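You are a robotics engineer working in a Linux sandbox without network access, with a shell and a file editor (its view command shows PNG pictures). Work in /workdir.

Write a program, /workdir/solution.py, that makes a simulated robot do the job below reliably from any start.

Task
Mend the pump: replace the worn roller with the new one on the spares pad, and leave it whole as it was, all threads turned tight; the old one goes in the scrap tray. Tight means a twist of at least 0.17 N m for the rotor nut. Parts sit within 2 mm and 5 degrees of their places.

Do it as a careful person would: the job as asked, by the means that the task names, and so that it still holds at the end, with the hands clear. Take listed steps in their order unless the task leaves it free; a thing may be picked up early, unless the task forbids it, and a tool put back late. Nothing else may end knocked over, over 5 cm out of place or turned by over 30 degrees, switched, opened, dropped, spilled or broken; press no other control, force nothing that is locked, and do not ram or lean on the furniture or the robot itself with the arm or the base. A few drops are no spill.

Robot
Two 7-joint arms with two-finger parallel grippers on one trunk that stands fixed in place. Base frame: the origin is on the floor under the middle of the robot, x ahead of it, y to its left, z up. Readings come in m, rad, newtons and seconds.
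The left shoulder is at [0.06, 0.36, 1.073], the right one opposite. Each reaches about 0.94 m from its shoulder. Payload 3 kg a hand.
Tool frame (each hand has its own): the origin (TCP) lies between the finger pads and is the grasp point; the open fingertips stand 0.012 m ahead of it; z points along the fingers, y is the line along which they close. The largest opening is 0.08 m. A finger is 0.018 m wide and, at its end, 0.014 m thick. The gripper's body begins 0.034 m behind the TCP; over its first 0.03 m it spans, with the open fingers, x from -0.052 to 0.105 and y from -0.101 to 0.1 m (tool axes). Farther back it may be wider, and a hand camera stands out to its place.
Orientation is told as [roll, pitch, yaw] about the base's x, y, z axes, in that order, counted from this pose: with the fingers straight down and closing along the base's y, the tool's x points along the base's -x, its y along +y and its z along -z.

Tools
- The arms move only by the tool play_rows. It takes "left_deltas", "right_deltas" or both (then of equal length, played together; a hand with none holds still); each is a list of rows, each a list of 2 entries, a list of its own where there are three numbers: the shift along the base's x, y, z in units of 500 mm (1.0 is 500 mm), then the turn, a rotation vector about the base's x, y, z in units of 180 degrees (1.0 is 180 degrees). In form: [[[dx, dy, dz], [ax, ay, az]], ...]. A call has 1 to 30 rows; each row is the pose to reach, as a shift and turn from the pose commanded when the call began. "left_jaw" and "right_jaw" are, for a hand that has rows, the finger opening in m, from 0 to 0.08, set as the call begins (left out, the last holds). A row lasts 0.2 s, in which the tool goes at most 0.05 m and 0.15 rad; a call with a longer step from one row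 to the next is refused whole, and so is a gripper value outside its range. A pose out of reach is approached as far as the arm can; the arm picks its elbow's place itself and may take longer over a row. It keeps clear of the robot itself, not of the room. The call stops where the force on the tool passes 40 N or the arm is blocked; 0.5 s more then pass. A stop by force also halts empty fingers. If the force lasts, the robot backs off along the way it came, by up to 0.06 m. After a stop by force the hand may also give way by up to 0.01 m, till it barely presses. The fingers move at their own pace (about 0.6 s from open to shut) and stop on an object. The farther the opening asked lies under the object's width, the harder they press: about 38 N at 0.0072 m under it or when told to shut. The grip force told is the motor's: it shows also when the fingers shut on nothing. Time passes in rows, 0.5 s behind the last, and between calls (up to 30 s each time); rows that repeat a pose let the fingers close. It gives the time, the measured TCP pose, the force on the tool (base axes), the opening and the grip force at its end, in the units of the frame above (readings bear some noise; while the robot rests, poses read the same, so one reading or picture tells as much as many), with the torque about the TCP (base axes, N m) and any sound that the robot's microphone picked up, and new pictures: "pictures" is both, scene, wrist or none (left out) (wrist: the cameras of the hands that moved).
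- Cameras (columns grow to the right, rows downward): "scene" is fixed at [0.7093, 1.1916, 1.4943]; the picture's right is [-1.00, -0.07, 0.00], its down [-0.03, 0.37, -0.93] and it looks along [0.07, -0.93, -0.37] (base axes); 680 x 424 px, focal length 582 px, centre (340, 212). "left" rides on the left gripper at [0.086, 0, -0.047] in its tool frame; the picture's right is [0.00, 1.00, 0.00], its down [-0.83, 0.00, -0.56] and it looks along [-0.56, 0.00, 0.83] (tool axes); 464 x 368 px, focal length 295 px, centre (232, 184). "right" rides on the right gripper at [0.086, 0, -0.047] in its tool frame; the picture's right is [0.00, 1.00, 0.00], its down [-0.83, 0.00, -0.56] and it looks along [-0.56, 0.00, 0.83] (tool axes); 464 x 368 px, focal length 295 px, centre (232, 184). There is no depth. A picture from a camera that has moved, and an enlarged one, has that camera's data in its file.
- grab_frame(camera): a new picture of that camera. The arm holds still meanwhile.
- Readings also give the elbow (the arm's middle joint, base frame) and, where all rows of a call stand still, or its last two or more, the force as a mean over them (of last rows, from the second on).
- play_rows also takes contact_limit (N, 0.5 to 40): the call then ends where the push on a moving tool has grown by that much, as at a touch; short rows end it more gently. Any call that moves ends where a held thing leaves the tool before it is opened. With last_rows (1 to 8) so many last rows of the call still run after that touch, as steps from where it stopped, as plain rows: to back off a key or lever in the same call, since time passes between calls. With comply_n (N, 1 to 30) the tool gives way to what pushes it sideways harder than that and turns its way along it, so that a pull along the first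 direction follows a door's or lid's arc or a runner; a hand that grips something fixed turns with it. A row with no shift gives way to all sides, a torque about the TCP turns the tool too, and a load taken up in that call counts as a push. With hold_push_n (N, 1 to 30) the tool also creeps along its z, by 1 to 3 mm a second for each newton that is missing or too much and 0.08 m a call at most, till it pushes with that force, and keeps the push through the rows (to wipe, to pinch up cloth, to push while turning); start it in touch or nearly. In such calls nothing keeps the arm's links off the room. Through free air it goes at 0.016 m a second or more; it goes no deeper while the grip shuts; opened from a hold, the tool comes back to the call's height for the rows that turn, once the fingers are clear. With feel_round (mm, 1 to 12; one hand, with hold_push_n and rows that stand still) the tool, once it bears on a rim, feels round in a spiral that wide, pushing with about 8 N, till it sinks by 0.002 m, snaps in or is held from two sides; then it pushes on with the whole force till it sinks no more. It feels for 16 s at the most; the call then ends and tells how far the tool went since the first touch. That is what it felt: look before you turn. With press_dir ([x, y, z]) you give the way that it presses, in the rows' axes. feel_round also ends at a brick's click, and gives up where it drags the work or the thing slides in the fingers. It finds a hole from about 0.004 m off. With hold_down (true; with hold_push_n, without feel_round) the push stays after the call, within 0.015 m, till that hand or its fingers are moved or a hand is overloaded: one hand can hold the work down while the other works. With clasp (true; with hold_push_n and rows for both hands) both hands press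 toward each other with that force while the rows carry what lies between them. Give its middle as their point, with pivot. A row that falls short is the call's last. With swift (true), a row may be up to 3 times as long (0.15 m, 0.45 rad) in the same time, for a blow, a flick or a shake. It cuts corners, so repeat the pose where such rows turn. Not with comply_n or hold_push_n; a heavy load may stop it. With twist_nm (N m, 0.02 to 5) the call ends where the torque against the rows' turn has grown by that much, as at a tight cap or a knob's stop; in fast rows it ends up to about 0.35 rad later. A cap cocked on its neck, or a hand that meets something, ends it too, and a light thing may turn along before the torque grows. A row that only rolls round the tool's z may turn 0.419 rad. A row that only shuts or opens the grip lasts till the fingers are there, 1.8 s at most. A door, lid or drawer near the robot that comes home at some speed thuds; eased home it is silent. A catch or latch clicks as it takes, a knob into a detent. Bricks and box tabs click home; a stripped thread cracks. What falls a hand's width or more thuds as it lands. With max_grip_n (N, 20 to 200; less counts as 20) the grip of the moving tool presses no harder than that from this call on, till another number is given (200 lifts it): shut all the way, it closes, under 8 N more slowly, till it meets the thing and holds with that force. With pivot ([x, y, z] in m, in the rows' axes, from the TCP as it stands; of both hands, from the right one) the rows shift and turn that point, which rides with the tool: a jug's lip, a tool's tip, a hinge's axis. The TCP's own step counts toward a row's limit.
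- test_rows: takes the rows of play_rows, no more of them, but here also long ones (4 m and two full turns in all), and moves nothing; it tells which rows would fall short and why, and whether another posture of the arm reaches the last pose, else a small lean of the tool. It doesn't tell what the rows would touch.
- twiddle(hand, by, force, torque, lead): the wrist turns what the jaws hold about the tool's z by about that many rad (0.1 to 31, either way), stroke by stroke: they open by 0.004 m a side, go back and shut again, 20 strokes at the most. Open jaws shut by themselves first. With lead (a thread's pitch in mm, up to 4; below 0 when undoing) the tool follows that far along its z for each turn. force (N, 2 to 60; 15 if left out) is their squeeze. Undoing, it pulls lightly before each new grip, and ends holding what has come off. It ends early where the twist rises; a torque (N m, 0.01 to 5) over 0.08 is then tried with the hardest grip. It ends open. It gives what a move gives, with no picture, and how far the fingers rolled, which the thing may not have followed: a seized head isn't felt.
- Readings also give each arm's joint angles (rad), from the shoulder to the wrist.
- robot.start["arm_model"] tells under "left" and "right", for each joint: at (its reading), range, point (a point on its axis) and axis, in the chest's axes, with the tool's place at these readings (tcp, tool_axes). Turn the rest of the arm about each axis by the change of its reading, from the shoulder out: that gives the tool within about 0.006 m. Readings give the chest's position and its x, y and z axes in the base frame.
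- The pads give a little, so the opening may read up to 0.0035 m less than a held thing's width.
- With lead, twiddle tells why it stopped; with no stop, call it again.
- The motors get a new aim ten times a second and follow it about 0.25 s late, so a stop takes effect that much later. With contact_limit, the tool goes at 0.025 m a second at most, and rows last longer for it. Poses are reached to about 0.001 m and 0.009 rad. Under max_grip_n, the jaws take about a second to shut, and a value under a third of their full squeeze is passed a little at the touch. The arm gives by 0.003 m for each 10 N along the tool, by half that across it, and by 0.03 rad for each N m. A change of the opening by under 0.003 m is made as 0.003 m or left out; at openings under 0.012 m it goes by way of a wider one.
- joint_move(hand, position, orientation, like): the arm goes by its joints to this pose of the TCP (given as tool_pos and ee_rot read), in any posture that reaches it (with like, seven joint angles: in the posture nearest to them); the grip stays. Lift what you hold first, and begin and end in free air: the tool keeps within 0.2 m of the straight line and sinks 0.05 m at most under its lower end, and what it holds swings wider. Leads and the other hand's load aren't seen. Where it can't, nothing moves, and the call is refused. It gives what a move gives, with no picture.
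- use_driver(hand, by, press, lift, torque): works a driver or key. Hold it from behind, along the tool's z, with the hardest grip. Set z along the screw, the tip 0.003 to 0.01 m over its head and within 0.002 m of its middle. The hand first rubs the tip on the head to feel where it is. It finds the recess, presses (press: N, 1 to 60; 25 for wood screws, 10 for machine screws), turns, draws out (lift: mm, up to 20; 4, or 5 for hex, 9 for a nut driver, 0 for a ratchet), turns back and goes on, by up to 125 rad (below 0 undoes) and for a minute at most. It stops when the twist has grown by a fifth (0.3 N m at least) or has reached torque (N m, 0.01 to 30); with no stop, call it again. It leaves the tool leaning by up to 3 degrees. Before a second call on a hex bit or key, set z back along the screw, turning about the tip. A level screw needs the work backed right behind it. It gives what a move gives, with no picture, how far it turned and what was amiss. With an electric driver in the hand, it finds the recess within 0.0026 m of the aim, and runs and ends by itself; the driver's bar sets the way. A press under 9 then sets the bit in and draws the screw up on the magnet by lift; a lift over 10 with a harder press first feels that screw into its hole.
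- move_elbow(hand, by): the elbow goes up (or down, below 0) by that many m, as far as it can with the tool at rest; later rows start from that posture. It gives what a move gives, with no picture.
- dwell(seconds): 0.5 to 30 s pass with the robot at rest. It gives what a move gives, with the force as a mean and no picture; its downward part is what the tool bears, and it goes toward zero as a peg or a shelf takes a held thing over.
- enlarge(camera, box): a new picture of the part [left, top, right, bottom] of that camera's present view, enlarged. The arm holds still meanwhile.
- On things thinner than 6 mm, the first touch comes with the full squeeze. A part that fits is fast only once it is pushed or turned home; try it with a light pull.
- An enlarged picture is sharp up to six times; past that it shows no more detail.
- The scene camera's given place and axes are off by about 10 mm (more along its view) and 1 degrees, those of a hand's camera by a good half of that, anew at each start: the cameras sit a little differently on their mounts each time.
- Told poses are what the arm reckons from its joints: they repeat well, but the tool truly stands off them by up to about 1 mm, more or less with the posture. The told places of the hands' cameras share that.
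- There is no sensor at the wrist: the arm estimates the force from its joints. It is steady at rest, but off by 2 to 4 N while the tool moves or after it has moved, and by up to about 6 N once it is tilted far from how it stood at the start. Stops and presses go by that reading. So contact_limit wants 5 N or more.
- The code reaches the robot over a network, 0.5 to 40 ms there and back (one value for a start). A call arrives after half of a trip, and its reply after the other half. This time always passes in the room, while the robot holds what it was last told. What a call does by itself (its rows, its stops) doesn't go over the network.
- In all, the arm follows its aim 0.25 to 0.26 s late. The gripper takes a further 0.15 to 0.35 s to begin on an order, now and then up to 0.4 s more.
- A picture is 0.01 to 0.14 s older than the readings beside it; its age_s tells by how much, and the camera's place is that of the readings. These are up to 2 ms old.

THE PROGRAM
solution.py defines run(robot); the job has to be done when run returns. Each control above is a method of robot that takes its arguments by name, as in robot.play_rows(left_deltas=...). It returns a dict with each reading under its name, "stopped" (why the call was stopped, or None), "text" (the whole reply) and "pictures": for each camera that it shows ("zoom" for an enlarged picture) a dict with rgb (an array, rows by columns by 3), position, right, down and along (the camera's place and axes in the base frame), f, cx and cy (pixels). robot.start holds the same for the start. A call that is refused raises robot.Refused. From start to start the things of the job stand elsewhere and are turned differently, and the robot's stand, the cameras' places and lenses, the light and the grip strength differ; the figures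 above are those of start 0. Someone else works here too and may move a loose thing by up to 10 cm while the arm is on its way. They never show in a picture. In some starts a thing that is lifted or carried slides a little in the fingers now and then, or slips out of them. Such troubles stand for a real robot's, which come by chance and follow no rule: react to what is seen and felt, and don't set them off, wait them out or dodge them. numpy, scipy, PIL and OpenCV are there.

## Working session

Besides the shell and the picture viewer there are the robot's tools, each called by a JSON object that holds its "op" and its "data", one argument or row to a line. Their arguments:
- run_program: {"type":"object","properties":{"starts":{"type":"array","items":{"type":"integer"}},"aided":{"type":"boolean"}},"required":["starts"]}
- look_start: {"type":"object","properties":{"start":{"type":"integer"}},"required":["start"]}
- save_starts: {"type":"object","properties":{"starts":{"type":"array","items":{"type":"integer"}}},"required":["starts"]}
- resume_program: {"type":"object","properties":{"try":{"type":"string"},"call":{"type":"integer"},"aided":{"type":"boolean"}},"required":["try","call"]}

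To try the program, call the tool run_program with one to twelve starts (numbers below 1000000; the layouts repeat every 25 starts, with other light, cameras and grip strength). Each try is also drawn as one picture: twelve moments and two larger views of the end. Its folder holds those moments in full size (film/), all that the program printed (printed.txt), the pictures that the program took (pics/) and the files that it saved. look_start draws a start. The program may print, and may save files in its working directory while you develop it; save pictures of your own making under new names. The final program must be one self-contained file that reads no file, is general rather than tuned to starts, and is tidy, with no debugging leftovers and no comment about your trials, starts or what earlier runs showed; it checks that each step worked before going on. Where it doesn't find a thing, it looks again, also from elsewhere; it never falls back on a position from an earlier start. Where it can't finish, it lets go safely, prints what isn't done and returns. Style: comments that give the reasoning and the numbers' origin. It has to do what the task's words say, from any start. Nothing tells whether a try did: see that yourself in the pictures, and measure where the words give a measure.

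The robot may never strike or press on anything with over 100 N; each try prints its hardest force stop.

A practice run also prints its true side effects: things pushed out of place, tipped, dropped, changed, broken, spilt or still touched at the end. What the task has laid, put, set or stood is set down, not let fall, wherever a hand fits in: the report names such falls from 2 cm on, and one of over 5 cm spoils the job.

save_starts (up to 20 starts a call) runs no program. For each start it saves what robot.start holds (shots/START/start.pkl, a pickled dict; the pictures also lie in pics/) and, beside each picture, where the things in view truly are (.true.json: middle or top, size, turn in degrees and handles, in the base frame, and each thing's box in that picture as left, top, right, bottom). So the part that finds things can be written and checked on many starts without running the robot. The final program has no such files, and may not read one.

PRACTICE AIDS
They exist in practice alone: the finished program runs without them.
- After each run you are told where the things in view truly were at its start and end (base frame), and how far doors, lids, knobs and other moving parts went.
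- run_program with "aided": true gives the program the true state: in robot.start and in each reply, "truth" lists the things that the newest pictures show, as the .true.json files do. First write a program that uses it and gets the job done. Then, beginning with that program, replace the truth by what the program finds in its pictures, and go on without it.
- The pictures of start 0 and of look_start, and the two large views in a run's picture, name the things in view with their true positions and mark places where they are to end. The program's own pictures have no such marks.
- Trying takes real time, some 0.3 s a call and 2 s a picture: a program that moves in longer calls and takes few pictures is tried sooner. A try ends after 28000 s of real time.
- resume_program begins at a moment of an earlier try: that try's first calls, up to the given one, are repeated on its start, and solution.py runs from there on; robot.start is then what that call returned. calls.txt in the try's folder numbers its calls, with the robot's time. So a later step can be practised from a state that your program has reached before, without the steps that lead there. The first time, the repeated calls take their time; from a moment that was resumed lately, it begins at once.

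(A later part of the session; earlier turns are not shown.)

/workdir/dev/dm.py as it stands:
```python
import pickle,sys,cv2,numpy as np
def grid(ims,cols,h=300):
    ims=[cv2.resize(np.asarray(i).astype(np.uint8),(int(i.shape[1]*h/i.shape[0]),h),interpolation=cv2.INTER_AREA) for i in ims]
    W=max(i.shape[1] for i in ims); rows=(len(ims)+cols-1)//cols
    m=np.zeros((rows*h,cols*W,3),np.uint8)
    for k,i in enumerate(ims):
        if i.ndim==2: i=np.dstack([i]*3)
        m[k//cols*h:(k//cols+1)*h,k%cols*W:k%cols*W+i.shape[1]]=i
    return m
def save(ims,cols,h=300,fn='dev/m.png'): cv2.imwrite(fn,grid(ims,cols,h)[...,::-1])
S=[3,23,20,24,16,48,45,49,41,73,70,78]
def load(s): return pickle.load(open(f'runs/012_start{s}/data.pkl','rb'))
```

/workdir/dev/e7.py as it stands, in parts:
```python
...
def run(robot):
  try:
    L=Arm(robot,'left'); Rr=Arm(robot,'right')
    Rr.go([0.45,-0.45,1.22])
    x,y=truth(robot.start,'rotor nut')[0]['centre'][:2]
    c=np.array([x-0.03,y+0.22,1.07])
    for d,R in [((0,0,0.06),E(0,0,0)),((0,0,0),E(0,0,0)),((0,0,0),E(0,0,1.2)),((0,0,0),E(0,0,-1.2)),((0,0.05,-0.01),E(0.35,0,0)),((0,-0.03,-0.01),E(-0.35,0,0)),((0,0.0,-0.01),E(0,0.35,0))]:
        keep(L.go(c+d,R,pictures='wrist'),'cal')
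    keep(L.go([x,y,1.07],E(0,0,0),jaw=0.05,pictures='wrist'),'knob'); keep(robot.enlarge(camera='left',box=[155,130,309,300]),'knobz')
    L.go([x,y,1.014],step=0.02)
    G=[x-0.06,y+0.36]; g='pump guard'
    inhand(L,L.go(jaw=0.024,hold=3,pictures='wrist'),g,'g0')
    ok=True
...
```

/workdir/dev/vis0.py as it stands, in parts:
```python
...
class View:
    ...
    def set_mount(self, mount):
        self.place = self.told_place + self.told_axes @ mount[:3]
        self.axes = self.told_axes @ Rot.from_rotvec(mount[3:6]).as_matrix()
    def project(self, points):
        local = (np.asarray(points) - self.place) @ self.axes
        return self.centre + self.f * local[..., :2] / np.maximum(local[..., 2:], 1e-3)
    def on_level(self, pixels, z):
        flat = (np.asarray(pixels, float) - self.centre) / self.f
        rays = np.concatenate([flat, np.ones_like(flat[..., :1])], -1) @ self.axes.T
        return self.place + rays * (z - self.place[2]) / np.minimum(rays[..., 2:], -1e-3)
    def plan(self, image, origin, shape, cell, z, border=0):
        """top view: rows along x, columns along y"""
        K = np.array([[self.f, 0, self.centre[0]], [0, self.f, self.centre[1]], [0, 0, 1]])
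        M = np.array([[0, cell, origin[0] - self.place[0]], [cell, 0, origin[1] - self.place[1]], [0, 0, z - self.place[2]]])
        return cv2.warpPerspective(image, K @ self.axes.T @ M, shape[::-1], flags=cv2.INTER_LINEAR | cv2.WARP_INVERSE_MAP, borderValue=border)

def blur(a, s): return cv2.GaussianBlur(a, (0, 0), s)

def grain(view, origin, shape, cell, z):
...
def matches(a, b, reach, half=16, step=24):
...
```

View /workdir/dev/m.png

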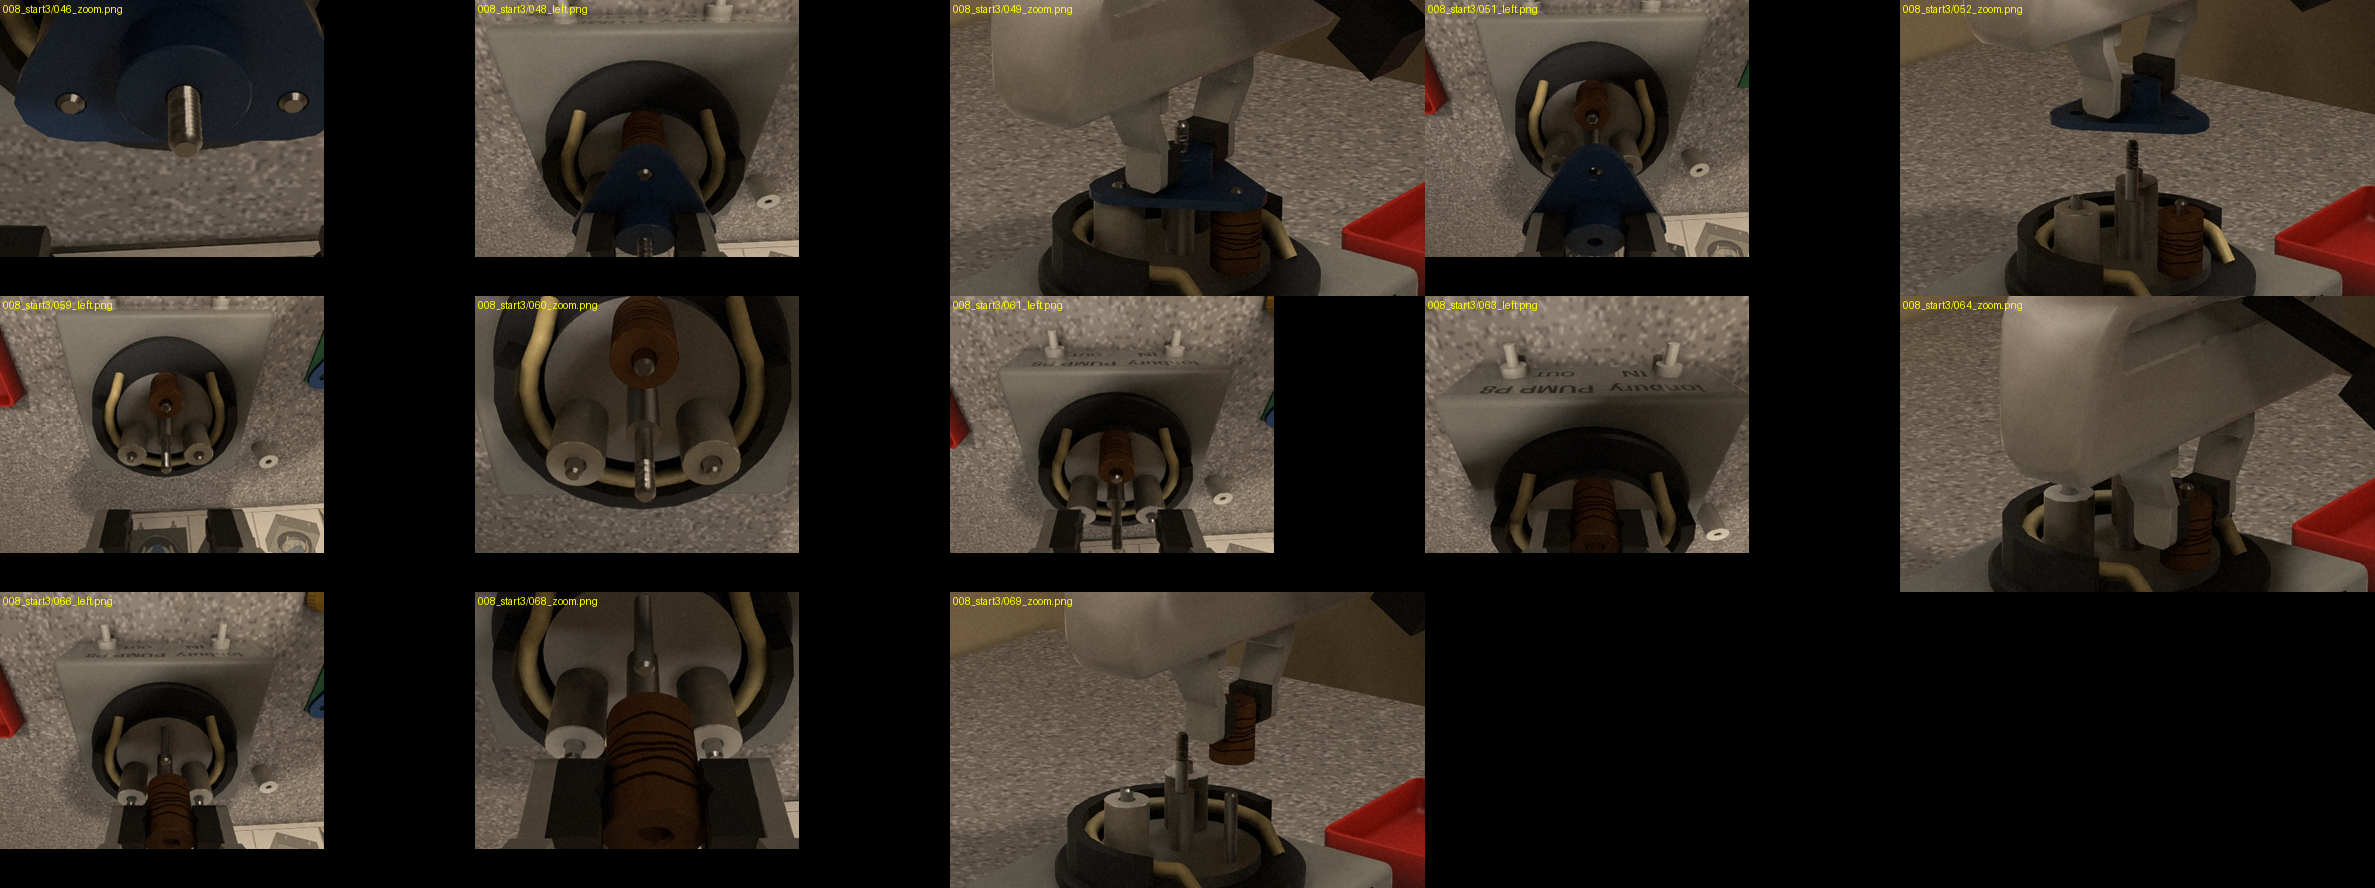

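```bash
cd /workdir; cat > dev/t_dim.py <<'E'
import sys; sys.path.insert(0,'dev')
from dm import *
import vis0
from vis0 import *
import pickle,os
np.set_printoptions(precision=2,suppress=True,linewidth=150)
def cal(pics,middle,z):
    views=[View(p) for p in pics]
    cell,shape=0.001,(400,440); origin=np.array(middle)-np.array(shape)*cell/2
    x=np.zeros(6)
    for reach in (22,5):
        G=[grain(v,origin,shape,cell,z) for v in views]; pairs=[]
        for i in range(len(views)):
            for j in range(i):
                m=matches(G[i],G[j],reach)
                if len(m):
                    w=lambda rc: np.c_[origin+rc*cell,np.full(len(rc),z)]
                    pairs.append((i,j,views[i].project(w(m[:,:2])),views[j].project(w(m[:,2:]))))
        def res(x):
            for v in views: v.set_mount(x)
            e=[(views[i].on_level(a,z)-views[j].on_level(b,z))[:,:2].ravel()/0.0003 for i,j,a,b in pairs]
            return np.concatenate(e+[x[:3]/0.006,x[3:6]/0.012])
        if reach>10: x=least_squares(res,x,loss='soft_l1',x_scale=0.01).x
        x=least_squares(res,x,loss='cauchy',x_scale=0.01).x; r=res(x)
    return x,len(r)//2,np.median(abs(r))*0.3
M={}
for s in S:
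    D=load(s); c=[d for d in D if d['tag']=='cal']; mid=np.array(c[1]['read']['left_tool_pos'][:2])+[0.02,0]
    for sel in ([0,1,2,3,4,5,6],[0,1,2,3]):
        x,n,e=cal([c[i]['pic'] for i in sel],mid,0.87); print(s,x[:3]*1000,np.degrees(x[3:]),n,'%.2f'%e,c[0]['pic']['f'])
        M[s,len(sel)]=x
pickle.dump(M,open('dev/mounts.pkl','wb'))
E
python3 dev/t_dim.py
```

```text
3 [-2.14 -3.68  2.33] [ 0.14 -0.47  0.46] 1407 0.26 294.6
3 [51.09  8.91  9.01] [ -0.03 -20.89  30.42] 530 0.16 294.6
23 [ 2.14 -0.23  4.91] [ 0.05 -0.43  0.  ] 1401 0.14 294.6
23 [ 2.28 -0.03  5.3 ] [ 0.1  -0.54  0.2 ] 520 0.10 294.6
20 [ 0.98 -1.87 10.52] [ 0.33 -0.42  0.19] 1285 0.15 294.6
20 [37.45  5.1  15.26] [  0.29 -15.37  22.29] 477 0.11 294.6
24 [-0.45  3.79 18.65] [ 0.05  0.07 -0.18] 1316 0.16 294.6
24 [-0.18  3.98 18.78] [ 0.09 -0.2   0.38] 489 0.11 294.6
16 [-1.83 -2.89 -3.33] [ 0.34 -0.13 -0.23] 1494 0.16 294.6
16 [17.55 -1.88 -1.33] [ 0.35 -7.16 10.3 ] 560 0.09 294.6
48 [-3.15  8.21  1.21] [ 0.39 -0.45  0.12] 1429 0.12 294.6
48 [-3.4   8.58 -0.78] [ 0.34 -0.3  -0.15] 523 0.09 294.6
45 [ 7.96  4.22 -2.37] [ 0.   -0.07 -0.11] 1485 0.25 294.6
45 [27.13  7.15  2.22] [ 0.09 -7.6  10.82] 536 0.10 294.6
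49 [ 1.8  -1.75 -3.47] [0.08 0.69 0.6 ] 1485 0.08 294.6
49 [ 3.76 -1.49 -3.8 ] [ 0.09 -0.01  1.62] 561 0.06 294.6
41 [-2.56  3.21 -2.61] [ 0.    0.59 -0.04] 1515 0.13 294.6
41 [43.47 12.91  3.9 ] [ -0.14 -17.7   26.77] 541 0.10 294.6
73 [-7.53 -2.43 -6.27] [-0.31 -0.18 -0.12] 1455 0.11 294.6
73 [-11.93  -1.89  -4.76] [-0.24  1.43 -2.51] 535 0.05 294.6
70 [ 2.07 -3.06 11.95] [0.01 0.74 0.5 ] 1312 0.14 294.6
70 [ 5.3  -2.79 12.32] [ 0.04 -0.57  2.45] 481 0.17 294.6
78 [-1.28  0.75 15.4 ] [-0.27  0.12  0.15] 1370 0.08 294.6
78 [-1.41  0.59 14.5 ] [-0.35  0.24 -0.09] 515 0.04 294.6
```

```bash
cd /workdir; cat > dev/t_coarse.py <<'E'
import sys; sys.path.insert(0,'dev')
from dm import *
from vis0 import *
import json,glob
def disc(r0,r1,cell):
    n=int(np.ceil(r1/cell)); d=np.hypot(*np.mgrid[-n:n+1,-n:n+1])*cell
    k=((d>=r0)&(d<=r1)).astype(np.float32); return k/k.sum()
def ramp(a,lo,hi): return np.clip((a-lo)/(hi-lo),0,1).astype(np.float32)
ims=[]
for s in range(25):
    st=pickle.load(open(f'shots/{s}/start.pkl','rb'))
    T=json.load(open(glob.glob(f'shots/{s}/pics/*scene*.true.json')[0]))['things']
    T+=json.load(open(glob.glob(f'shots/{s}/pics/*left*.true.json')[0]))['things']+json.load(open(glob.glob(f'shots/{s}/pics/*right*.true.json')[0]))['things']
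    nut=[t for t in T if t['name']=='pump guard'][0]['centre'][:2]
    out=[]
    for h in ('left','right'):
        v=View(st['pictures'][h]); L=np.log(blur(v.rgb,0.8)+8); L-=np.median(L[:270].reshape(-1,3),0)
        blue=ramp(L[...,2]-L[...,0],0.25,0.5); dark=ramp(-L.mean(2),0.2,0.5)*(1-blue); blue[275:]=0; dark[275:]=0
        o=np.array([0.4,-0.6]); sh=(150,300); c=0.004
        b=cv2.filter2D(v.plan(blue,o,sh,c,0.966),-1,disc(0.0,0.032,c)); d=cv2.filter2D(v.plan(dark,o,sh,c,0.945),-1,disc(0.046,0.06,c))
        sc=b*d; i=np.unravel_index(sc.argmax(),sc.shape); p=o+np.array(i)*c
        out.append('%s %.2f (%.2f %.2f) err %s'%(h,sc.max(),b[i],d[i],np.round((p-nut)*1000)))
    print(s,nut,np.round(st['left_tool_pos'],2),np.round(st['right_tool_pos'],2),*out)
E
python3 dev/t_coarse.py; python3 -c "
import pickle; st=pickle.load(open('/workdir/shots/0/start.pkl','rb')); print([ (j['at'],j['range']) for j in st['arm_model']['left']['joints']] if 'joints' in st['arm_model']['left'] else st['arm_model']['left']); print(st.keys())"
```

```text
0 [0.803, 0.12] [0.6  0.33 1.22] [ 0.56 -0.14  1.25] left 0.22 (0.59 0.37) err [-7.  8.] right 0.11 (0.69 0.16) err [-7. -4.]
1 [0.703, -0.03] [0.54 0.19 1.26] [ 0.49 -0.2   1.26] left 0.38 (0.61 0.61) err [-7. -6.] right 0.14 (0.63 0.22) err [-11.  -2.]
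2 [0.803, 0.12] [0.55 0.41 1.25] [ 0.62 -0.22  1.21] left 0.19 (0.60 0.31) err [-15.   8.] right 0.04 (0.17 0.20) err [ 1. -8.]
3 [0.703, 0.12] [0.52 0.39 1.22] [ 0.63 -0.15  1.22] left 0.33 (0.64 0.51) err [1. 8.] right 0.17 (0.32 0.52) err [ -3. -12.]
4 [0.753, -0.03] [0.52 0.2  1.24] [ 0.58 -0.39  1.25] left 0.20 (0.59 0.33) err [-1.  6.] right 0.04 (0.25 0.17) err [ -9. -22.]
5 [0.753, 0.12] [0.5  0.24 1.27] [ 0.61 -0.2   1.26] left 0.08 (0.36 0.23) err [-13.   0.] right 0.14 (0.54 0.25) err [ -1. -20.]
6 [0.753, 0.12] [0.46 0.24 1.24] [ 0.64 -0.14  1.22] left 0.09 (0.53 0.16) err [-9. -4.] right 0.22 (0.65 0.34) err [ 7. -8.]
7 [0.703, -0.03] [0.55 0.24 1.23] [ 0.55 -0.3   1.3 ] left 0.27 (0.58 0.47) err [-3. 10.] right 0.18 (0.62 0.29) err [-11. -18.]
8 [0.703, -0.08] [0.59 0.16 1.29] [ 0.54 -0.39  1.3 ] left 0.44 (0.61 0.72) err [-3.  0.] right 0.22 (0.70 0.32) err [1. 4.]
9 [0.703, 0.07] [0.56 0.34 1.23] [ 0.55 -0.19  1.31] left 0.34 (0.58 0.58) err [ 1. 10.] right 0.14 (0.63 0.22) err [ 5. -2.]
10 [0.703, 0.02] [0.6  0.33 1.22] [ 0.53 -0.14  1.27] left 0.08 (0.19 0.43) err [ 1. 20.] right 0.09 (0.61 0.15) err [ 1. -8.]
11 [0.753, -0.03] [0.46 0.16 1.28] [ 0.57 -0.29  1.3 ] left 0.09 (0.63 0.14) err [11.  2.] right 0.19 (0.71 0.26) err [-5.  6.]
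12 [0.703, -0.08] [0.61 0.22 1.24] [ 0.51 -0.35  1.31] left 0.27 (0.44 0.60) err [-3. 28.] right 0.15 (0.68 0.21) err [ 1. -4.]
13 [0.703, -0.08] [0.53 0.17 1.2 ] [ 0.51 -0.24  1.24] left 0.30 (0.63 0.47) err [-3. 12.] right 0.10 (0.63 0.17) err [ 9. -4.]
14 [0.703, 0.12] [0.5  0.41 1.24] [ 0.52 -0.12  1.23] left 0.26 (0.62 0.43) err [-11.   4.] right 0.13 (0.66 0.20) err [-7. -8.]
15 [0.703, 0.12] [0.47 0.29 1.3 ] [ 0.51 -0.05  1.2 ] left 0.13 (0.60 0.22) err [-7.  4.] right 0.10 (0.63 0.15) err [  1. -12.]
16 [0.703, 0.02] [0.56 0.21 1.28] [ 0.48 -0.22  1.25] left 0.36 (0.61 0.59) err [1. 8.] right 0.11 (0.67 0.17) err [-11.  -4.]
17 [0.703, 0.02] [0.55 0.26 1.21] [ 0.59 -0.23  1.3 ] left 0.36 (0.61 0.60) err [-3.  8.] right 0.21 (0.66 0.32) err [-3. -8.]
18 [0.803, 0.12] [0.54 0.36 1.28] [ 0.54 -0.1   1.23] left 0.18 (0.61 0.30) err [-11.   4.] right 0.09 (0.63 0.14) err [-19.  -4.]
19 [0.753, 0.02] [0.57 0.3  1.23] [ 0.53 -0.25  1.24] left 0.31 (0.62 0.50) err [-9.  4.] right 0.17 (0.68 0.26) err [ -1. -12.]
20 [0.703, 0.07] [0.63 0.26 1.25] [ 0.5  -0.14  1.26] left 0.45 (0.59 0.77) err [1. 2.] right 0.07 (0.63 0.12) err [ 5. -6.]
21 [0.703, 0.07] [0.54 0.36 1.26] [ 0.6  -0.22  1.29] left 0.25 (0.60 0.41) err [-7. 10.] right 0.23 (0.66 0.35) err [ 5. -2.]
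22 [0.803, 0.12] [0.6  0.36 1.24] [ 0.48 -0.09  1.25] left 0.28 (0.60 0.47) err [-11.   0.] right 0.05 (0.39 0.13) err [-23.  -4.]
23 [0.703, 0.12] [0.5  0.33 1.24] [ 0.6  -0.19  1.24] left 0.24 (0.61 0.39) err [-3.  4.] right 0.11 (0.33 0.34) err [-15. -20.]
24 [0.703, 0.02] [0.53 0.28 1.27] [ 0.5  -0.24  1.26] left 0.38 (0.59 0.64) err [-7. -4.] right 0.12 (0.64 0.19) err [ -7. -16.]
{'at': [0.05952, -0.05044, -0.00471, 1.74306, 0.0, 1.44862, 0.05463], 'range': [[-2.86234, 2.86234], [-1.72788, 1.72788], [-2.86234, 2.86234], [0.10472, 3.03687], [-2.86234, 2.86234], [-0.57596, 3.12414], [-3.64774, 2.07694]], 'point': [[0.06, 0.36, 0.0], [0.06, 0.36, 0.0], [0.0441, 0.3609, 0.3156], [0.1264, 0.3564, 0.3198], [0.517, 0.335, 0.355], [0.517, 0.335, 0.355], [0.6049, 0.3301, 0.248]], 'axis': [[0.0, 0.0, -1.0], [0.0595, 0.9982, 0.0], [0.0503, -0.003, -0.9987], [0.0549, 0.9985, -0.0002], [-0.9911, 0.0545, 0.1216], [0.0549, 0.9985, -0.0002], [-0.0003, 0.0002, 1.0]], 'slides': [False, False, False, False, False, False, False], 'tcp': [0.6049, 0.3301, 0.148], 'tool_axes': [[-1.0, 0.0002, -0.0003], [0.0002, 1.0, -0.0002], [0.0003, -0.0002, -1.0]]}
dict_keys(['stopped', 'text', 't', 'left_tool_pos', 'left_ee_rot', 'left_wrist_force', 'left_torque', 'left_finger_gap', 'left_finger_force', 'left_joint angles', 'left_elbow', 'right_tool_pos', 'right_ee_rot', 'right_wrist_force', 'right_torque', 'right_finger_gap', 'right_finger_force', 'right_joint angles', 'right_elbow', 'chest position', 'chest axes', 'pictures', 'arm_model'])
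```

```bash
cd /workdir; cat > dev/t_dim2.py <<'E'
import sys; sys.path.insert(0,'dev')
from dm import *
from vis0 import *
import json
from PIL import Image
M=pickle.load(open('dev/mounts.pkl','rb'))
def top(v,c,z,half,circles=(),n=400,gain=2.2):
    cell=2*half/n; im=np.clip(v.plan(v.rgb,np.array(c)-half,(n,n),cell,z)*gain,0,255).astype(np.uint8).copy()
    for dx,dy,r in circles:
        for a in np.arange(0,6.28,0.26):
            cv2.circle(im,(int(round((half+dy+r*np.sin(a))/cell)),int(round((half+dx+r*np.cos(a))/cell))),1,(0,255,0),-1)
    return im
def pic(f):
    j=json.load(open(f.replace('.png','.json'))); j=dict(j); j['rgb']=np.array(Image.open(f).convert('RGB')); return j
if __name__=='__main__':
    ims=[]
    s=23;D={d['tag']:d for d in load(s)}; c=[t for t in D['nut']['truth'] if t['name']=='rotor nut'][0]['centre'][:2]
    v=View(D['knobz']['pic'],M[s,7]); 
    ims+=[top(v,c,1.024,0.025,[(0,0,0.014)],gain=4),top(v,c,1.018,0.025,[(0,0,0.014)],gain=4),top(v,c,1.002,0.025,[(0,0,0.011)],gain=4)]
    v=View(D['nutz']['pic'],M[s,7]); P=[(0.028*np.cos(a),0.028*np.sin(a)) for a in (np.pi,np.pi/3,-np.pi/3)]
    ims+=[top(v,c,0.991,0.02,[(0,0,0.0125),(0,0,0.0035)]),top(v,c,0.966,0.05,[p+(0.011,) for p in P]+[p+(0.003,) for p in P],gain=3)]
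    j=pic('runs/008_start3/pics/060_zoom.png'); print(j.keys()); v=View(j,M[3,7])
    ims+=[top(v,c,0.961,0.05,[p+(0.0105,) for p in P]),top(v,c,0.933,0.07,[(0,0,0.038)]),top(v,c,0.99,0.02,[(0,0,0.003)])]
    save(ims,4,400)
E
python3 dev/t_dim2.py
```

```text
dict_keys(['position', 'right', 'down', 'along', 'f', 'cx', 'cy', 'age_s', 'rgb'])
```

View /workdir/dev/m.png

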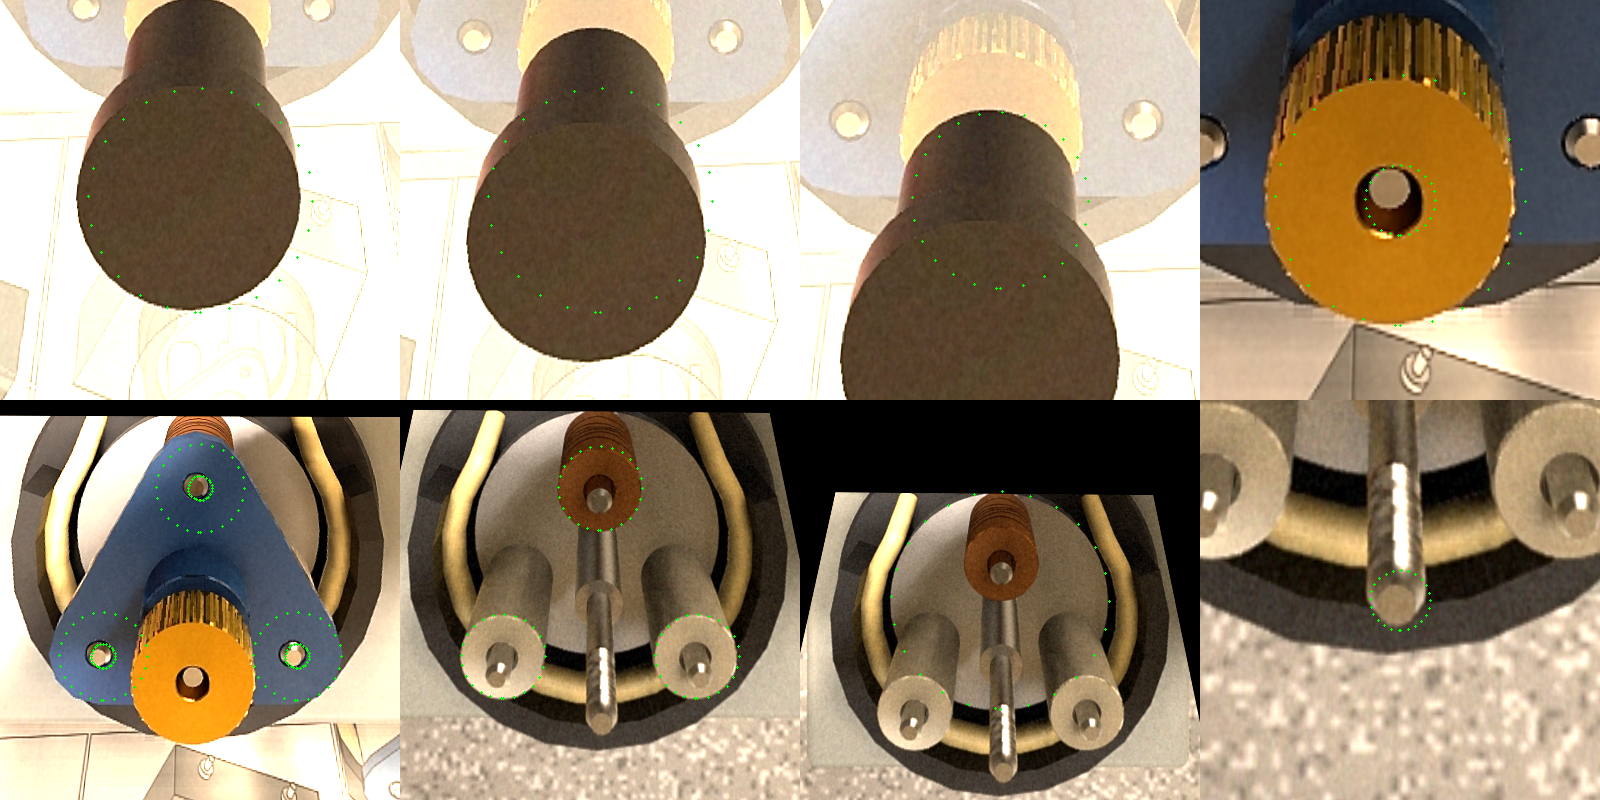

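```bash
cd /workdir; cat > dev/lay.py <<'E'
import json,glob,numpy as np
def things(s):
    T=[]
    for f in glob.glob(f'shots/{s%25}/pics/*.true.json'):
        for t in json.load(open(f))['things']:
            if not any(t['name']==u['name'] and t.get('centre')==u.get('centre') for u in T): T.append(t)
    return T
def lay(s):
    T=things(s); g=lambda n:[t for t in T if t['name']==n]
    c=np.array(g('pump guard')[0]['centre'][:2]); r=[t for t in g('roller') if t['centre'][2]<0.93]
    return c,r[0] if r else None,g
if __name__=='__main__':
  for s in range(25):
    c,r,g=lay(s); q=np.array(r['centre'][:2]); L=g('leaflet'); tr=np.array(g('scrap tray')[0]['centre'][:2])
    dl=lambda p:np.hypot(*(p-[0.06,0.36])); dr=lambda p:np.hypot(*(p-[0.06,-0.36]))
    print(s,c,'roller',np.round(q-c,3),r['centre'][2],'d %.3f'%np.hypot(*(q-c)),'| pump L%.2f R%.2f roller L%.2f R%.2f tray L%.2f R%.2f'%(dl(c),dr(c),dl(q),dr(q),dl(tr),dr(tr)), [(np.round(np.array(l['centre'][:2])-c,2).tolist(),l['yaw']) for l in L])
E
python3 dev/lay.py; python3 -c "
import sys; sys.path.insert(0,'dev')
from lay import *
print(set(t['name'] for s in range(25) for t in things(s)))"
```

```text
0 [0.803 0.12 ] roller [0.048 0.17 ] 0.884 d 0.177 | pump L0.78 R0.88 roller L0.79 R1.02 tray L0.83 R0.76 []
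1 [ 0.703 -0.03 ] roller [0.05  0.198] 0.884 d 0.204 | pump L0.75 R0.72 roller L0.72 R0.87 tray L0.85 R0.62 []
2 [0.803 0.12 ] roller [-0.059  0.115] 0.884 d 0.129 | pump L0.78 R0.88 roller L0.70 R0.91 tray L0.83 R0.76 []
3 [0.703 0.12 ] roller [0.083 0.122] 0.884 d 0.148 | pump L0.69 R0.80 roller L0.74 R0.94 tray L0.75 R0.67 []
4 [ 0.753 -0.03 ] roller [-0.006 -0.116] 0.884 d 0.116 | pump L0.80 R0.77 roller L0.85 R0.72 tray L0.88 R0.67 []
5 [0.753 0.12 ] roller [-0.08   0.106] 0.884 d 0.133 | pump L0.73 R0.84 roller L0.63 R0.85 tray L0.79 R0.72 []
6 [0.753 0.12 ] roller [-0.088  0.104] 0.884 d 0.136 | pump L0.73 R0.84 roller L0.62 R0.84 tray L0.79 R0.72 []
7 [ 0.703 -0.03 ] roller [-0.116  0.135] 0.884 d 0.178 | pump L0.75 R0.72 roller L0.59 R0.70 tray L0.85 R0.62 []
{'scrap tray', 'roller', 'scrap', 'peristaltic pump', 'spares pad', 'pump guard', 'worn roller', 'rotor nut', 'rotor plate'}Traceback (most recent call last):
  File "/workdir/dev/lay.py", line 14, in <module>
    c,r,g=lay(s); q=np.array(r['centre'][:2]); L=g('leaflet'); tr=np.array(g('scrap tray')[0]['centre'][:2])
                                                                           ~~~~~~~~~~~~~~~^^^
IndexError: list index out of range
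```

```bash
cd /workdir; sed -i "s/tr=np.array(g('scrap tray')\[0\]\['centre'\]\[:2\])/tr=c+[-0.035,-0.2]/; s/, \[(np.round(np.array(l\['centre'\].*$/)/" dev/lay.py; python3 dev/lay.py | tail -n +9
```

```text
8 [ 0.703 -0.08 ] roller [-0.119  0.019] 0.884 d 0.121 | pump L0.78 R0.70 roller L0.67 R0.60 tray L0.88 R0.61
9 [0.703 0.07 ] roller [0.012 0.277] 0.884 d 0.277 | pump L0.71 R0.77 roller L0.66 R0.96 tray L0.78 R0.65
10 [0.703 0.02 ] roller [-0.097  0.199] 0.886 d 0.221 | pump L0.73 R0.75 roller L0.56 R0.80 tray L0.81 R0.63
11 [ 0.753 -0.03 ] roller [-0.057  0.108] 0.884 d 0.122 | pump L0.80 R0.77 roller L0.70 R0.77 tray L0.88 R0.67
12 [ 0.703 -0.08 ] roller [0.019 0.163] 0.884 d 0.164 | pump L0.78 R0.70 roller L0.72 R0.80 tray L0.88 R0.61
13 [ 0.703 -0.08 ] roller [0.042 0.168] 0.884 d 0.173 | pump L0.78 R0.70 roller L0.74 R0.82 tray L0.88 R0.61
14 [0.703 0.12 ] roller [0.058 0.284] 0.884 d 0.290 | pump L0.69 R0.80 roller L0.70 R1.04 tray L0.75 R0.67
15 [0.703 0.12 ] roller [-0.09   0.271] 0.884 d 0.286 | pump L0.69 R0.80 roller L0.55 R0.93 tray L0.75 R0.67
16 [0.703 0.02 ] roller [0.122 0.13 ] 0.884 d 0.178 | pump L0.73 R0.75 roller L0.79 R0.92 tray L0.81 R0.63
17 [0.703 0.02 ] roller [0.034 0.244] 0.884 d 0.246 | pump L0.73 R0.75 roller L0.68 R0.92 tray L0.81 R0.63
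18 [0.803 0.12 ] roller [-0.103  0.105] 0.884 d 0.147 | pump L0.78 R0.88 roller L0.65 R0.87 tray L0.83 R0.76
19 [0.753 0.02 ] roller [-0.102  0.105] 0.884 d 0.146 | pump L0.77 R0.79 roller L0.64 R0.76 tray L0.85 R0.68
20 [0.703 0.07 ] roller [0.031 0.136] 0.884 d 0.139 | pump L0.71 R0.77 roller L0.69 R0.88 tray L0.78 R0.65
21 [0.703 0.07 ] roller [-0.005  0.244] 0.884 d 0.244 | pump L0.71 R0.77 roller L0.64 R0.93 tray L0.78 R0.65
22 [0.803 0.12 ] roller [0.027 0.239] 0.884 d 0.241 | pump L0.78 R0.88 roller L0.77 R1.05 tray L0.83 R0.76
23 [0.703 0.12 ] roller [0.03  0.126] 0.884 d 0.130 | pump L0.69 R0.80 roller L0.68 R0.91 tray L0.75 R0.67
24 [0.703 0.02 ] roller [0.07  0.121] 0.884 d 0.140 | pump L0.73 R0.75 roller L0.75 R0.87 tray L0.81 R0.63
```

```bash
cd /workdir; mkdir -p dev/src; cat > dev/src/a_vision.py <<'E'
import cv2
import numpy as np
from scipy.optimize import least_squares
from scipy.spatial.transform import Rotation

UP = np.array([0.0, 0.0, 1.0])
CLEAR_ROWS = 268  # below this row a hand's picture shows its own fingers


def blur(image, sigma):
    return cv2.GaussianBlur(image, (0, 0), sigma)


def ramp(value, low, high):
    return np.clip((value - low) / (high - low), 0, 1).astype(np.float32)


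def about_z(angle):
    return Rotation.from_rotvec(np.multiply.outer(angle, UP))


class Camera:
    def __init__(self):
        self.mount = np.zeros(6)
        self.white = None


class View:
    def __init__(self, picture, camera):
        self.camera = camera
        self.f = picture["f"]
        self.centre = np.array([picture["cx"], picture["cy"]]) - 0.5
        self.told_place = np.array(picture["position"], float)
        self.told_axes = Rotation.from_matrix(np.column_stack([picture[k] for k in ("right", "down", "along")]))
        colour = np.log(np.asarray(picture["rgb"], np.float32) + 8)
        if camera.white is None:
            camera.white = np.median(colour[:CLEAR_ROWS], axis=(0, 1))
        self.colour = colour - camera.white

    def pose(self):
        mount = self.camera.mount
        return self.told_place + self.told_axes.apply(mount[:3]), (self.told_axes * Rotation.from_rotvec(mount[3:])).as_matrix()

    def project(self, points):
        place, axes = self.pose()
        local = (points - place) @ axes
        return self.centre + self.f * local[..., :2] / np.maximum(local[..., 2:], 1e-3)

    def on_level(self, pixels, z):
        place, axes = self.pose()
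        rays = np.c_[(pixels - self.centre) / self.f, np.ones(len(pixels))] @ axes.T
        return place[:2] + rays[:, :2] * (z - place[2]) / rays[:, 2:]

    def from_above(self, image, grid, z):
        place, axes = self.pose()
        lens = np.array([[self.f, 0, self.centre[0]], [0, self.f, self.centre[1]], [0, 0, 1]])
        plane = np.column_stack([[0, grid.cell, 0], [grid.cell, 0, 0], np.r_[grid.corner, z] - place])
        return cv2.warpPerspective(image[:CLEAR_ROWS], lens @ axes.T @ plane, grid.shape[::-1],
                                   flags=cv2.INTER_LINEAR | cv2.WARP_INVERSE_MAP)


class Grid:
    def __init__(self, middle, size, cell):
        self.cell = cell
        self.corner = np.asarray(middle)[:2] - np.asarray(size) / 2
        self.shape = (round(size[0] / cell), round(size[1] / cell))

    def place(self, cells):
        return self.corner + np.asarray(cells) * self.cell

    def places(self):
        return self.place(np.moveaxis(np.indices(self.shape), 0, -1))

    def read(self, image, places):
        cells = np.clip(np.rint((places[..., :2] - self.corner) / self.cell).astype(int), 0, np.array(self.shape) - 1)
        return image[cells[..., 0], cells[..., 1]]

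    def ring_mean(self, image, inner, outer):
        n = int(outer / self.cell)
        radius = np.hypot(*np.mgrid[-n:n + 1, -n:n + 1]) * self.cell
        ring = ((radius >= inner) & (radius <= outer)).astype(np.float32)
        return cv2.filter2D(image, -1, ring / ring.sum())


def blueness(colour):
    return ramp(colour[..., 2] - colour[..., 0], 0.25, 0.5)


def spot_pump(views, grid):
    best = (0, None)
    for z in np.arange(0.7, 1.1, 0.01):
        scores = []
        for view in views:
            colour = blur(view.colour, 1)
            blue = blueness(colour)
            dark = ramp(-colour.mean(2), 0.1, 0.4) * (1 - blue)
            scores.append(grid.ring_mean(view.from_above(blue, grid, z), 0, 0.032)
                          * grid.ring_mean(view.from_above(dark, grid, z - 0.02), 0.046, 0.06))
        second, first = np.sort(scores, axis=0)[-2:]
        score = np.sqrt(np.maximum(first * second, 0))
        if score.max() > best[0]:
            best = (score.max(), np.r_[grid.place(np.unravel_index(score.argmax(), grid.shape)), z])
    return best
E
cat > dev/t_coarse.py <<'E'
import sys; sys.path.insert(0,'dev'); sys.path.insert(0,'dev/src')
from a_vision import *
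from lay import *
import pickle,time
for s in range(25):
    st=pickle.load(open(f'shots/{s}/start.pkl','rb')); c,r,g=lay(s); t=time.time()
    sc,p=spot_pump([View(st['pictures'][h],Camera()) for h in ('left','right')],Grid([0.7,0],(0.6,1.2),0.004))
    print(s,'%.2f'%sc,np.round((p-np.r_[c,0.966])*1000),'%.1f'%(time.time()-t),end=' | ')
E
python3 dev/t_coarse.py
```

```text
0 0.25 [  5.   0. -16.] 0.8 | 1 0.32 [-11.  -2.   4.] 0.8 | 2 0.10 [  5.  -4. -16.] 0.8 | 3 0.27 [  9.  -4. -16.] 0.8 | 4 0.13 [ 11.  -6. -26.] 0.8 | 5 0.19 [ 11.  -4. -26.] 0.8 | 6 0.18 [-1. -8. -6.] 0.8 | 7 0.30 [  1.  -2. -26.] 0.8 | 8 0.38 [-3.  4.  4.] 0.8 | 9 0.30 [  9.   2. -16.] 0.8 | 10 0.14 [ 17.   4. -26.] 0.8 | 11 0.20 [-5.  6.  4.] 0.8 | 12 0.28 [ 17.  12. -26.] 0.8 | 13 0.28 [ 13.   0. -16.] 0.8 | 14 0.28 [-7. -4. -6.] 0.8 | 15 0.20 [  5.  -4. -16.] 0.8 | 16 0.29 [  5.   4. -16.] 0.8 | 17 0.39 [  5.   0. -16.] 0.8 | 18 0.22 [ -3.   0. -16.] 0.8 | 19 0.33 [  7.  -8. -16.] 0.8 | 20 0.26 [ 5. -2. -6.] 0.8 | 21 0.33 [ 1.  2. -6.] 0.8 | 22 0.10 [-7. -4. -6.] 0.8 | 23 0.21 [  1.  -4. -16.] 0.8 | 24 0.30 [ -7. -12.  -6.] 0.8 | 
```

```bash
cd /workdir; cat > dev/src/b_cal.py <<'E'


def grain(view, grid, z):
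    seen = view.from_above(np.ones(view.colour.shape[:2], np.float32), grid, z) > 0.99
    seen = cv2.erode(seen.astype(np.uint8), np.ones((9, 9))) > 0
    flat = view.from_above(view.colour.mean(2), grid, z)
    fine = blur(flat, 0.8) - blur(flat, 3)
    return seen * fine / np.sqrt(blur(fine ** 2, 5) + 1e-4)


def match_patches(first, second, reach, half=16):
    found, wide = [], half + reach
    for row in range(wide, first.shape[0] - wide, 24):
        for col in range(wide, first.shape[1] - wide, 24):
            patch = np.s_[row - half:row + half, col - half:col + half]
            if not (first[patch].all() and second[patch].all()):
                continue
            fit = cv2.matchTemplate(second[row - wide:row + wide, col - wide:col + wide], first[patch],
                                    cv2.TM_CCOEFF_NORMED)
            _, best, _, (j, i) = cv2.minMaxLoc(fit)
            if best < 0.55 or not (0 < i < 2 * reach and 0 < j < 2 * reach):
                continue
            before, after = np.array([fit[i - 1, j], fit[i, j - 1]]), np.array([fit[i + 1, j], fit[i, j + 1]])
            sharpness = 2 * best - before - after
            if sharpness.min() > 0.04:
                found.append([(row, col), (row + i - reach, col + j - reach) + (after - before) / (2 * sharpness)])
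    return np.reshape(found, (-1, 2, 2))


def calibrate(views, grid, bench):
    camera = views[0].camera
    for count, reach in ((3, 30), (len(views), 20), (len(views), 4)):
        grains = [grain(view, grid, bench) for view in views[:count]]
        pairs = []
        for i in range(count):
            for j in range(i):
                places = grid.place(match_patches(grains[i], grains[j], reach))
                places = np.insert(places, 2, bench, axis=2)
                pairs.append((views[i], views[i].project(places[:, 0]), views[j], views[j].project(places[:, 1])))

        def misfit(mount):
            camera.mount = mount
            gaps = [(a.on_level(in_a, bench) - b.on_level(in_b, bench)).ravel() / 0.0003 for a, in_a, b, in_b in pairs]
            return np.concatenate(gaps + [mount / 0.015])

        for loss in ("soft_l1", "cauchy"):
            fit = least_squares(misfit, camera.mount, loss=loss, x_scale=0.01)
            camera.mount = fit.x
    return np.sum(np.abs(fit.fun) < 1) // 2, np.median(np.abs(fit.fun)) * 0.3
E
cat > dev/src/c_hand.py <<'E'


FINGERTIP = 0.012
ARM_LENGTH, WRIST_OFFSET, HAND_LENGTH = 0.719, 0.088, 0.207


class Stuck(Exception):
    pass


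class Mishap(Exception):
    pass


class Hand:
    def __init__(self, robot, name):
        self.robot, self.name, self.reading = robot, name, robot.start
        self.side = 1 if name == "left" else -1
        model = robot.start["arm_model"][name]
        self.shoulder = np.add(robot.start["chest position"], model["point"][0])
        self.roll_range = model["range"][6]
        self.camera = Camera()
        self.yaw = self.read("ee_rot")[2]

    def read(self, what):
        return np.array(self.reading[f"{self.name}_{what}"])

    @property
    def tcp(self):
        return self.read("tool_pos")

    def spare_reach(self, point):
        offset = np.asarray(point) + HAND_LENGTH * UP - self.shoulder
        return WRIST_OFFSET + np.sqrt(ARM_LENGTH ** 2 - offset[..., 2] ** 2) - np.hypot(offset[..., 0], offset[..., 1])

    def lean_for(self, point):
        away = np.cross(point - self.shoulder, UP)
        return away / np.linalg.norm(away) * max(0.0, -self.spare_reach(point)) / HAND_LENGTH * 1.15

    def play(self, rows, jaw=None, **options):
        rows = [[list(np.divide(shift, 0.5)), list(np.divide(turn, np.pi))] for shift, turn in rows]
        if jaw is not None:
            options[f"{self.name}_jaw"] = float(jaw)
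        self.reading = self.robot.play_rows(**{f"{self.name}_deltas": rows}, **options)
        self.yaw += np.angle(np.exp(1j * (self.read("ee_rot")[2] - self.yaw)))
        return self.reading["stopped"]

    def move(self, point, yaw=None, step=0.04, jaw=None, **options):
        point, yaw = np.asarray(point, float), self.yaw if yaw is None else yaw
        while True:
            now = Rotation.from_euler("xyz", self.read("ee_rot"))
            lean = (now * about_z(-self.yaw)).as_rotvec()
            shift, turn, tip = point - self.tcp, yaw - self.yaw, self.lean_for(point) - lean
            count = 1 + int(max(np.linalg.norm(shift) / step, (abs(turn) + np.linalg.norm(tip)) / 0.14))
            shares = np.arange(1, min(count, 20) + 1) / count
            rows = [(s * shift, (Rotation.from_rotvec(lean + s * tip) * about_z(self.yaw + s * turn) * now.inv()).as_rotvec())
                    for s in shares]
            self.yaw += shares[-1] * turn
            stopped = self.play(rows, jaw, **options)
            if stopped or count <= 20:
                return stopped

    def look(self):
        return View(self.robot.grab_frame(camera=self.name)["pictures"][self.name], self.camera)

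    def withdraw(self):
        self.move(self.shoulder + (0.39, self.side * 0.09, 0.15), 0.0)
E
cat > dev/rec.py <<'E'


import pickle
class Rec:
    def __init__(s,robot): s.r=robot; s.start=robot.start; s.Refused=robot.Refused; s.log=[]; s.tag=''
    def __getattr__(s,n):
        f=getattr(s.r,n)
        def call(**k):
            r=f(**k); s.log.append(dict(call=n,tag=s.tag,args=k,rep=r)); return r
        return call
    def dump(s,**k): pickle.dump(dict(start=s.start,log=s.log,**k),open('data.pkl','wb'))
E
cat > dev/e8.py <<'E'
def run(robot):
  robot=Rec(robot); X={}
  try:
    H=[Hand(robot,'left'),Hand(robot,'right')]
    sc,p=spot_pump([View(robot.start['pictures'][h.name],h.camera) for h in H],Grid([0.7,0],(0.6,1.2),0.004))
    bench=p[2]-0.082; X['p']=p
    H.sort(key=lambda h:h.spare_reach(p))
    H[1].withdraw()
    for h in H:
        robot.tag='survey '+h.name; V=[]
        for u,v,z,yaw in [(-0.09,0.22,0.26,0),(-0.09,0.32,0.21,0),(0.0,0.24,0.21,0),(-0.03,0.26,0.21,1.2),(-0.03,0.26,0.21,-1.2),(-0.09,0.08,0.26,0)]:
            st=h.move([p[0]+u,p[1]+h.side*v,bench+z],yaw)
            if st: print(st)
            V.append(h.look())
        n,e=calibrate(V,Grid(p+(0,h.side*0.22,0),(0.42,0.52),0.001),bench)
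        print(h.name,n,'%.2f'%e,'bench %.4f'%(bench-V[0].told_axes.apply(h.camera.mount[:3])[2]))
        if h is H[0]: h.withdraw()
    robot.tag='knob'
    bench-=V[0].told_axes.apply(h.camera.mount[:3])[2]
    c=np.array([t for t in robot.start['truth'] if t['name']=='pump guard'][0]['centre'][:2])
    for dv in (0.03,-0.03):
        h.move([c[0]-0.03,c[1]+dv,bench+0.21],0); w=h.look()
        px=w.project(np.r_[c,1.02]); robot.enlarge(camera=h.name,box=[int(px[0]-77),int(px[1]-61),int(px[0]+77),int(px[1]+61)])
    robot.tag='touch'
    h.move(np.r_[c,1.06],0,jaw=0.012); print('err',np.round((h.tcp-np.r_[c,1.06])*1000,1),h.read('ee_rot'))
    h.move(np.r_[c,1.06],0); print('err',np.round((h.tcp-np.r_[c,1.06])*1000,1),h.read('ee_rot'))
    st=h.move(np.r_[c,1.025],0,step=0.0015,contact_limit=6); print(st and st[-30:],'tip %.4f'%(h.tcp[2]-0.012),h.read('wrist_force'))
    h.move(np.r_[c,1.06],0)
  finally: robot.dump(**X)
E
cat dev/src/a_vision.py dev/src/b_cal.py dev/src/c_hand.py dev/rec.py dev/e8.py > solution.py; python3 -c "import solution"
```

```text
(no output)
```

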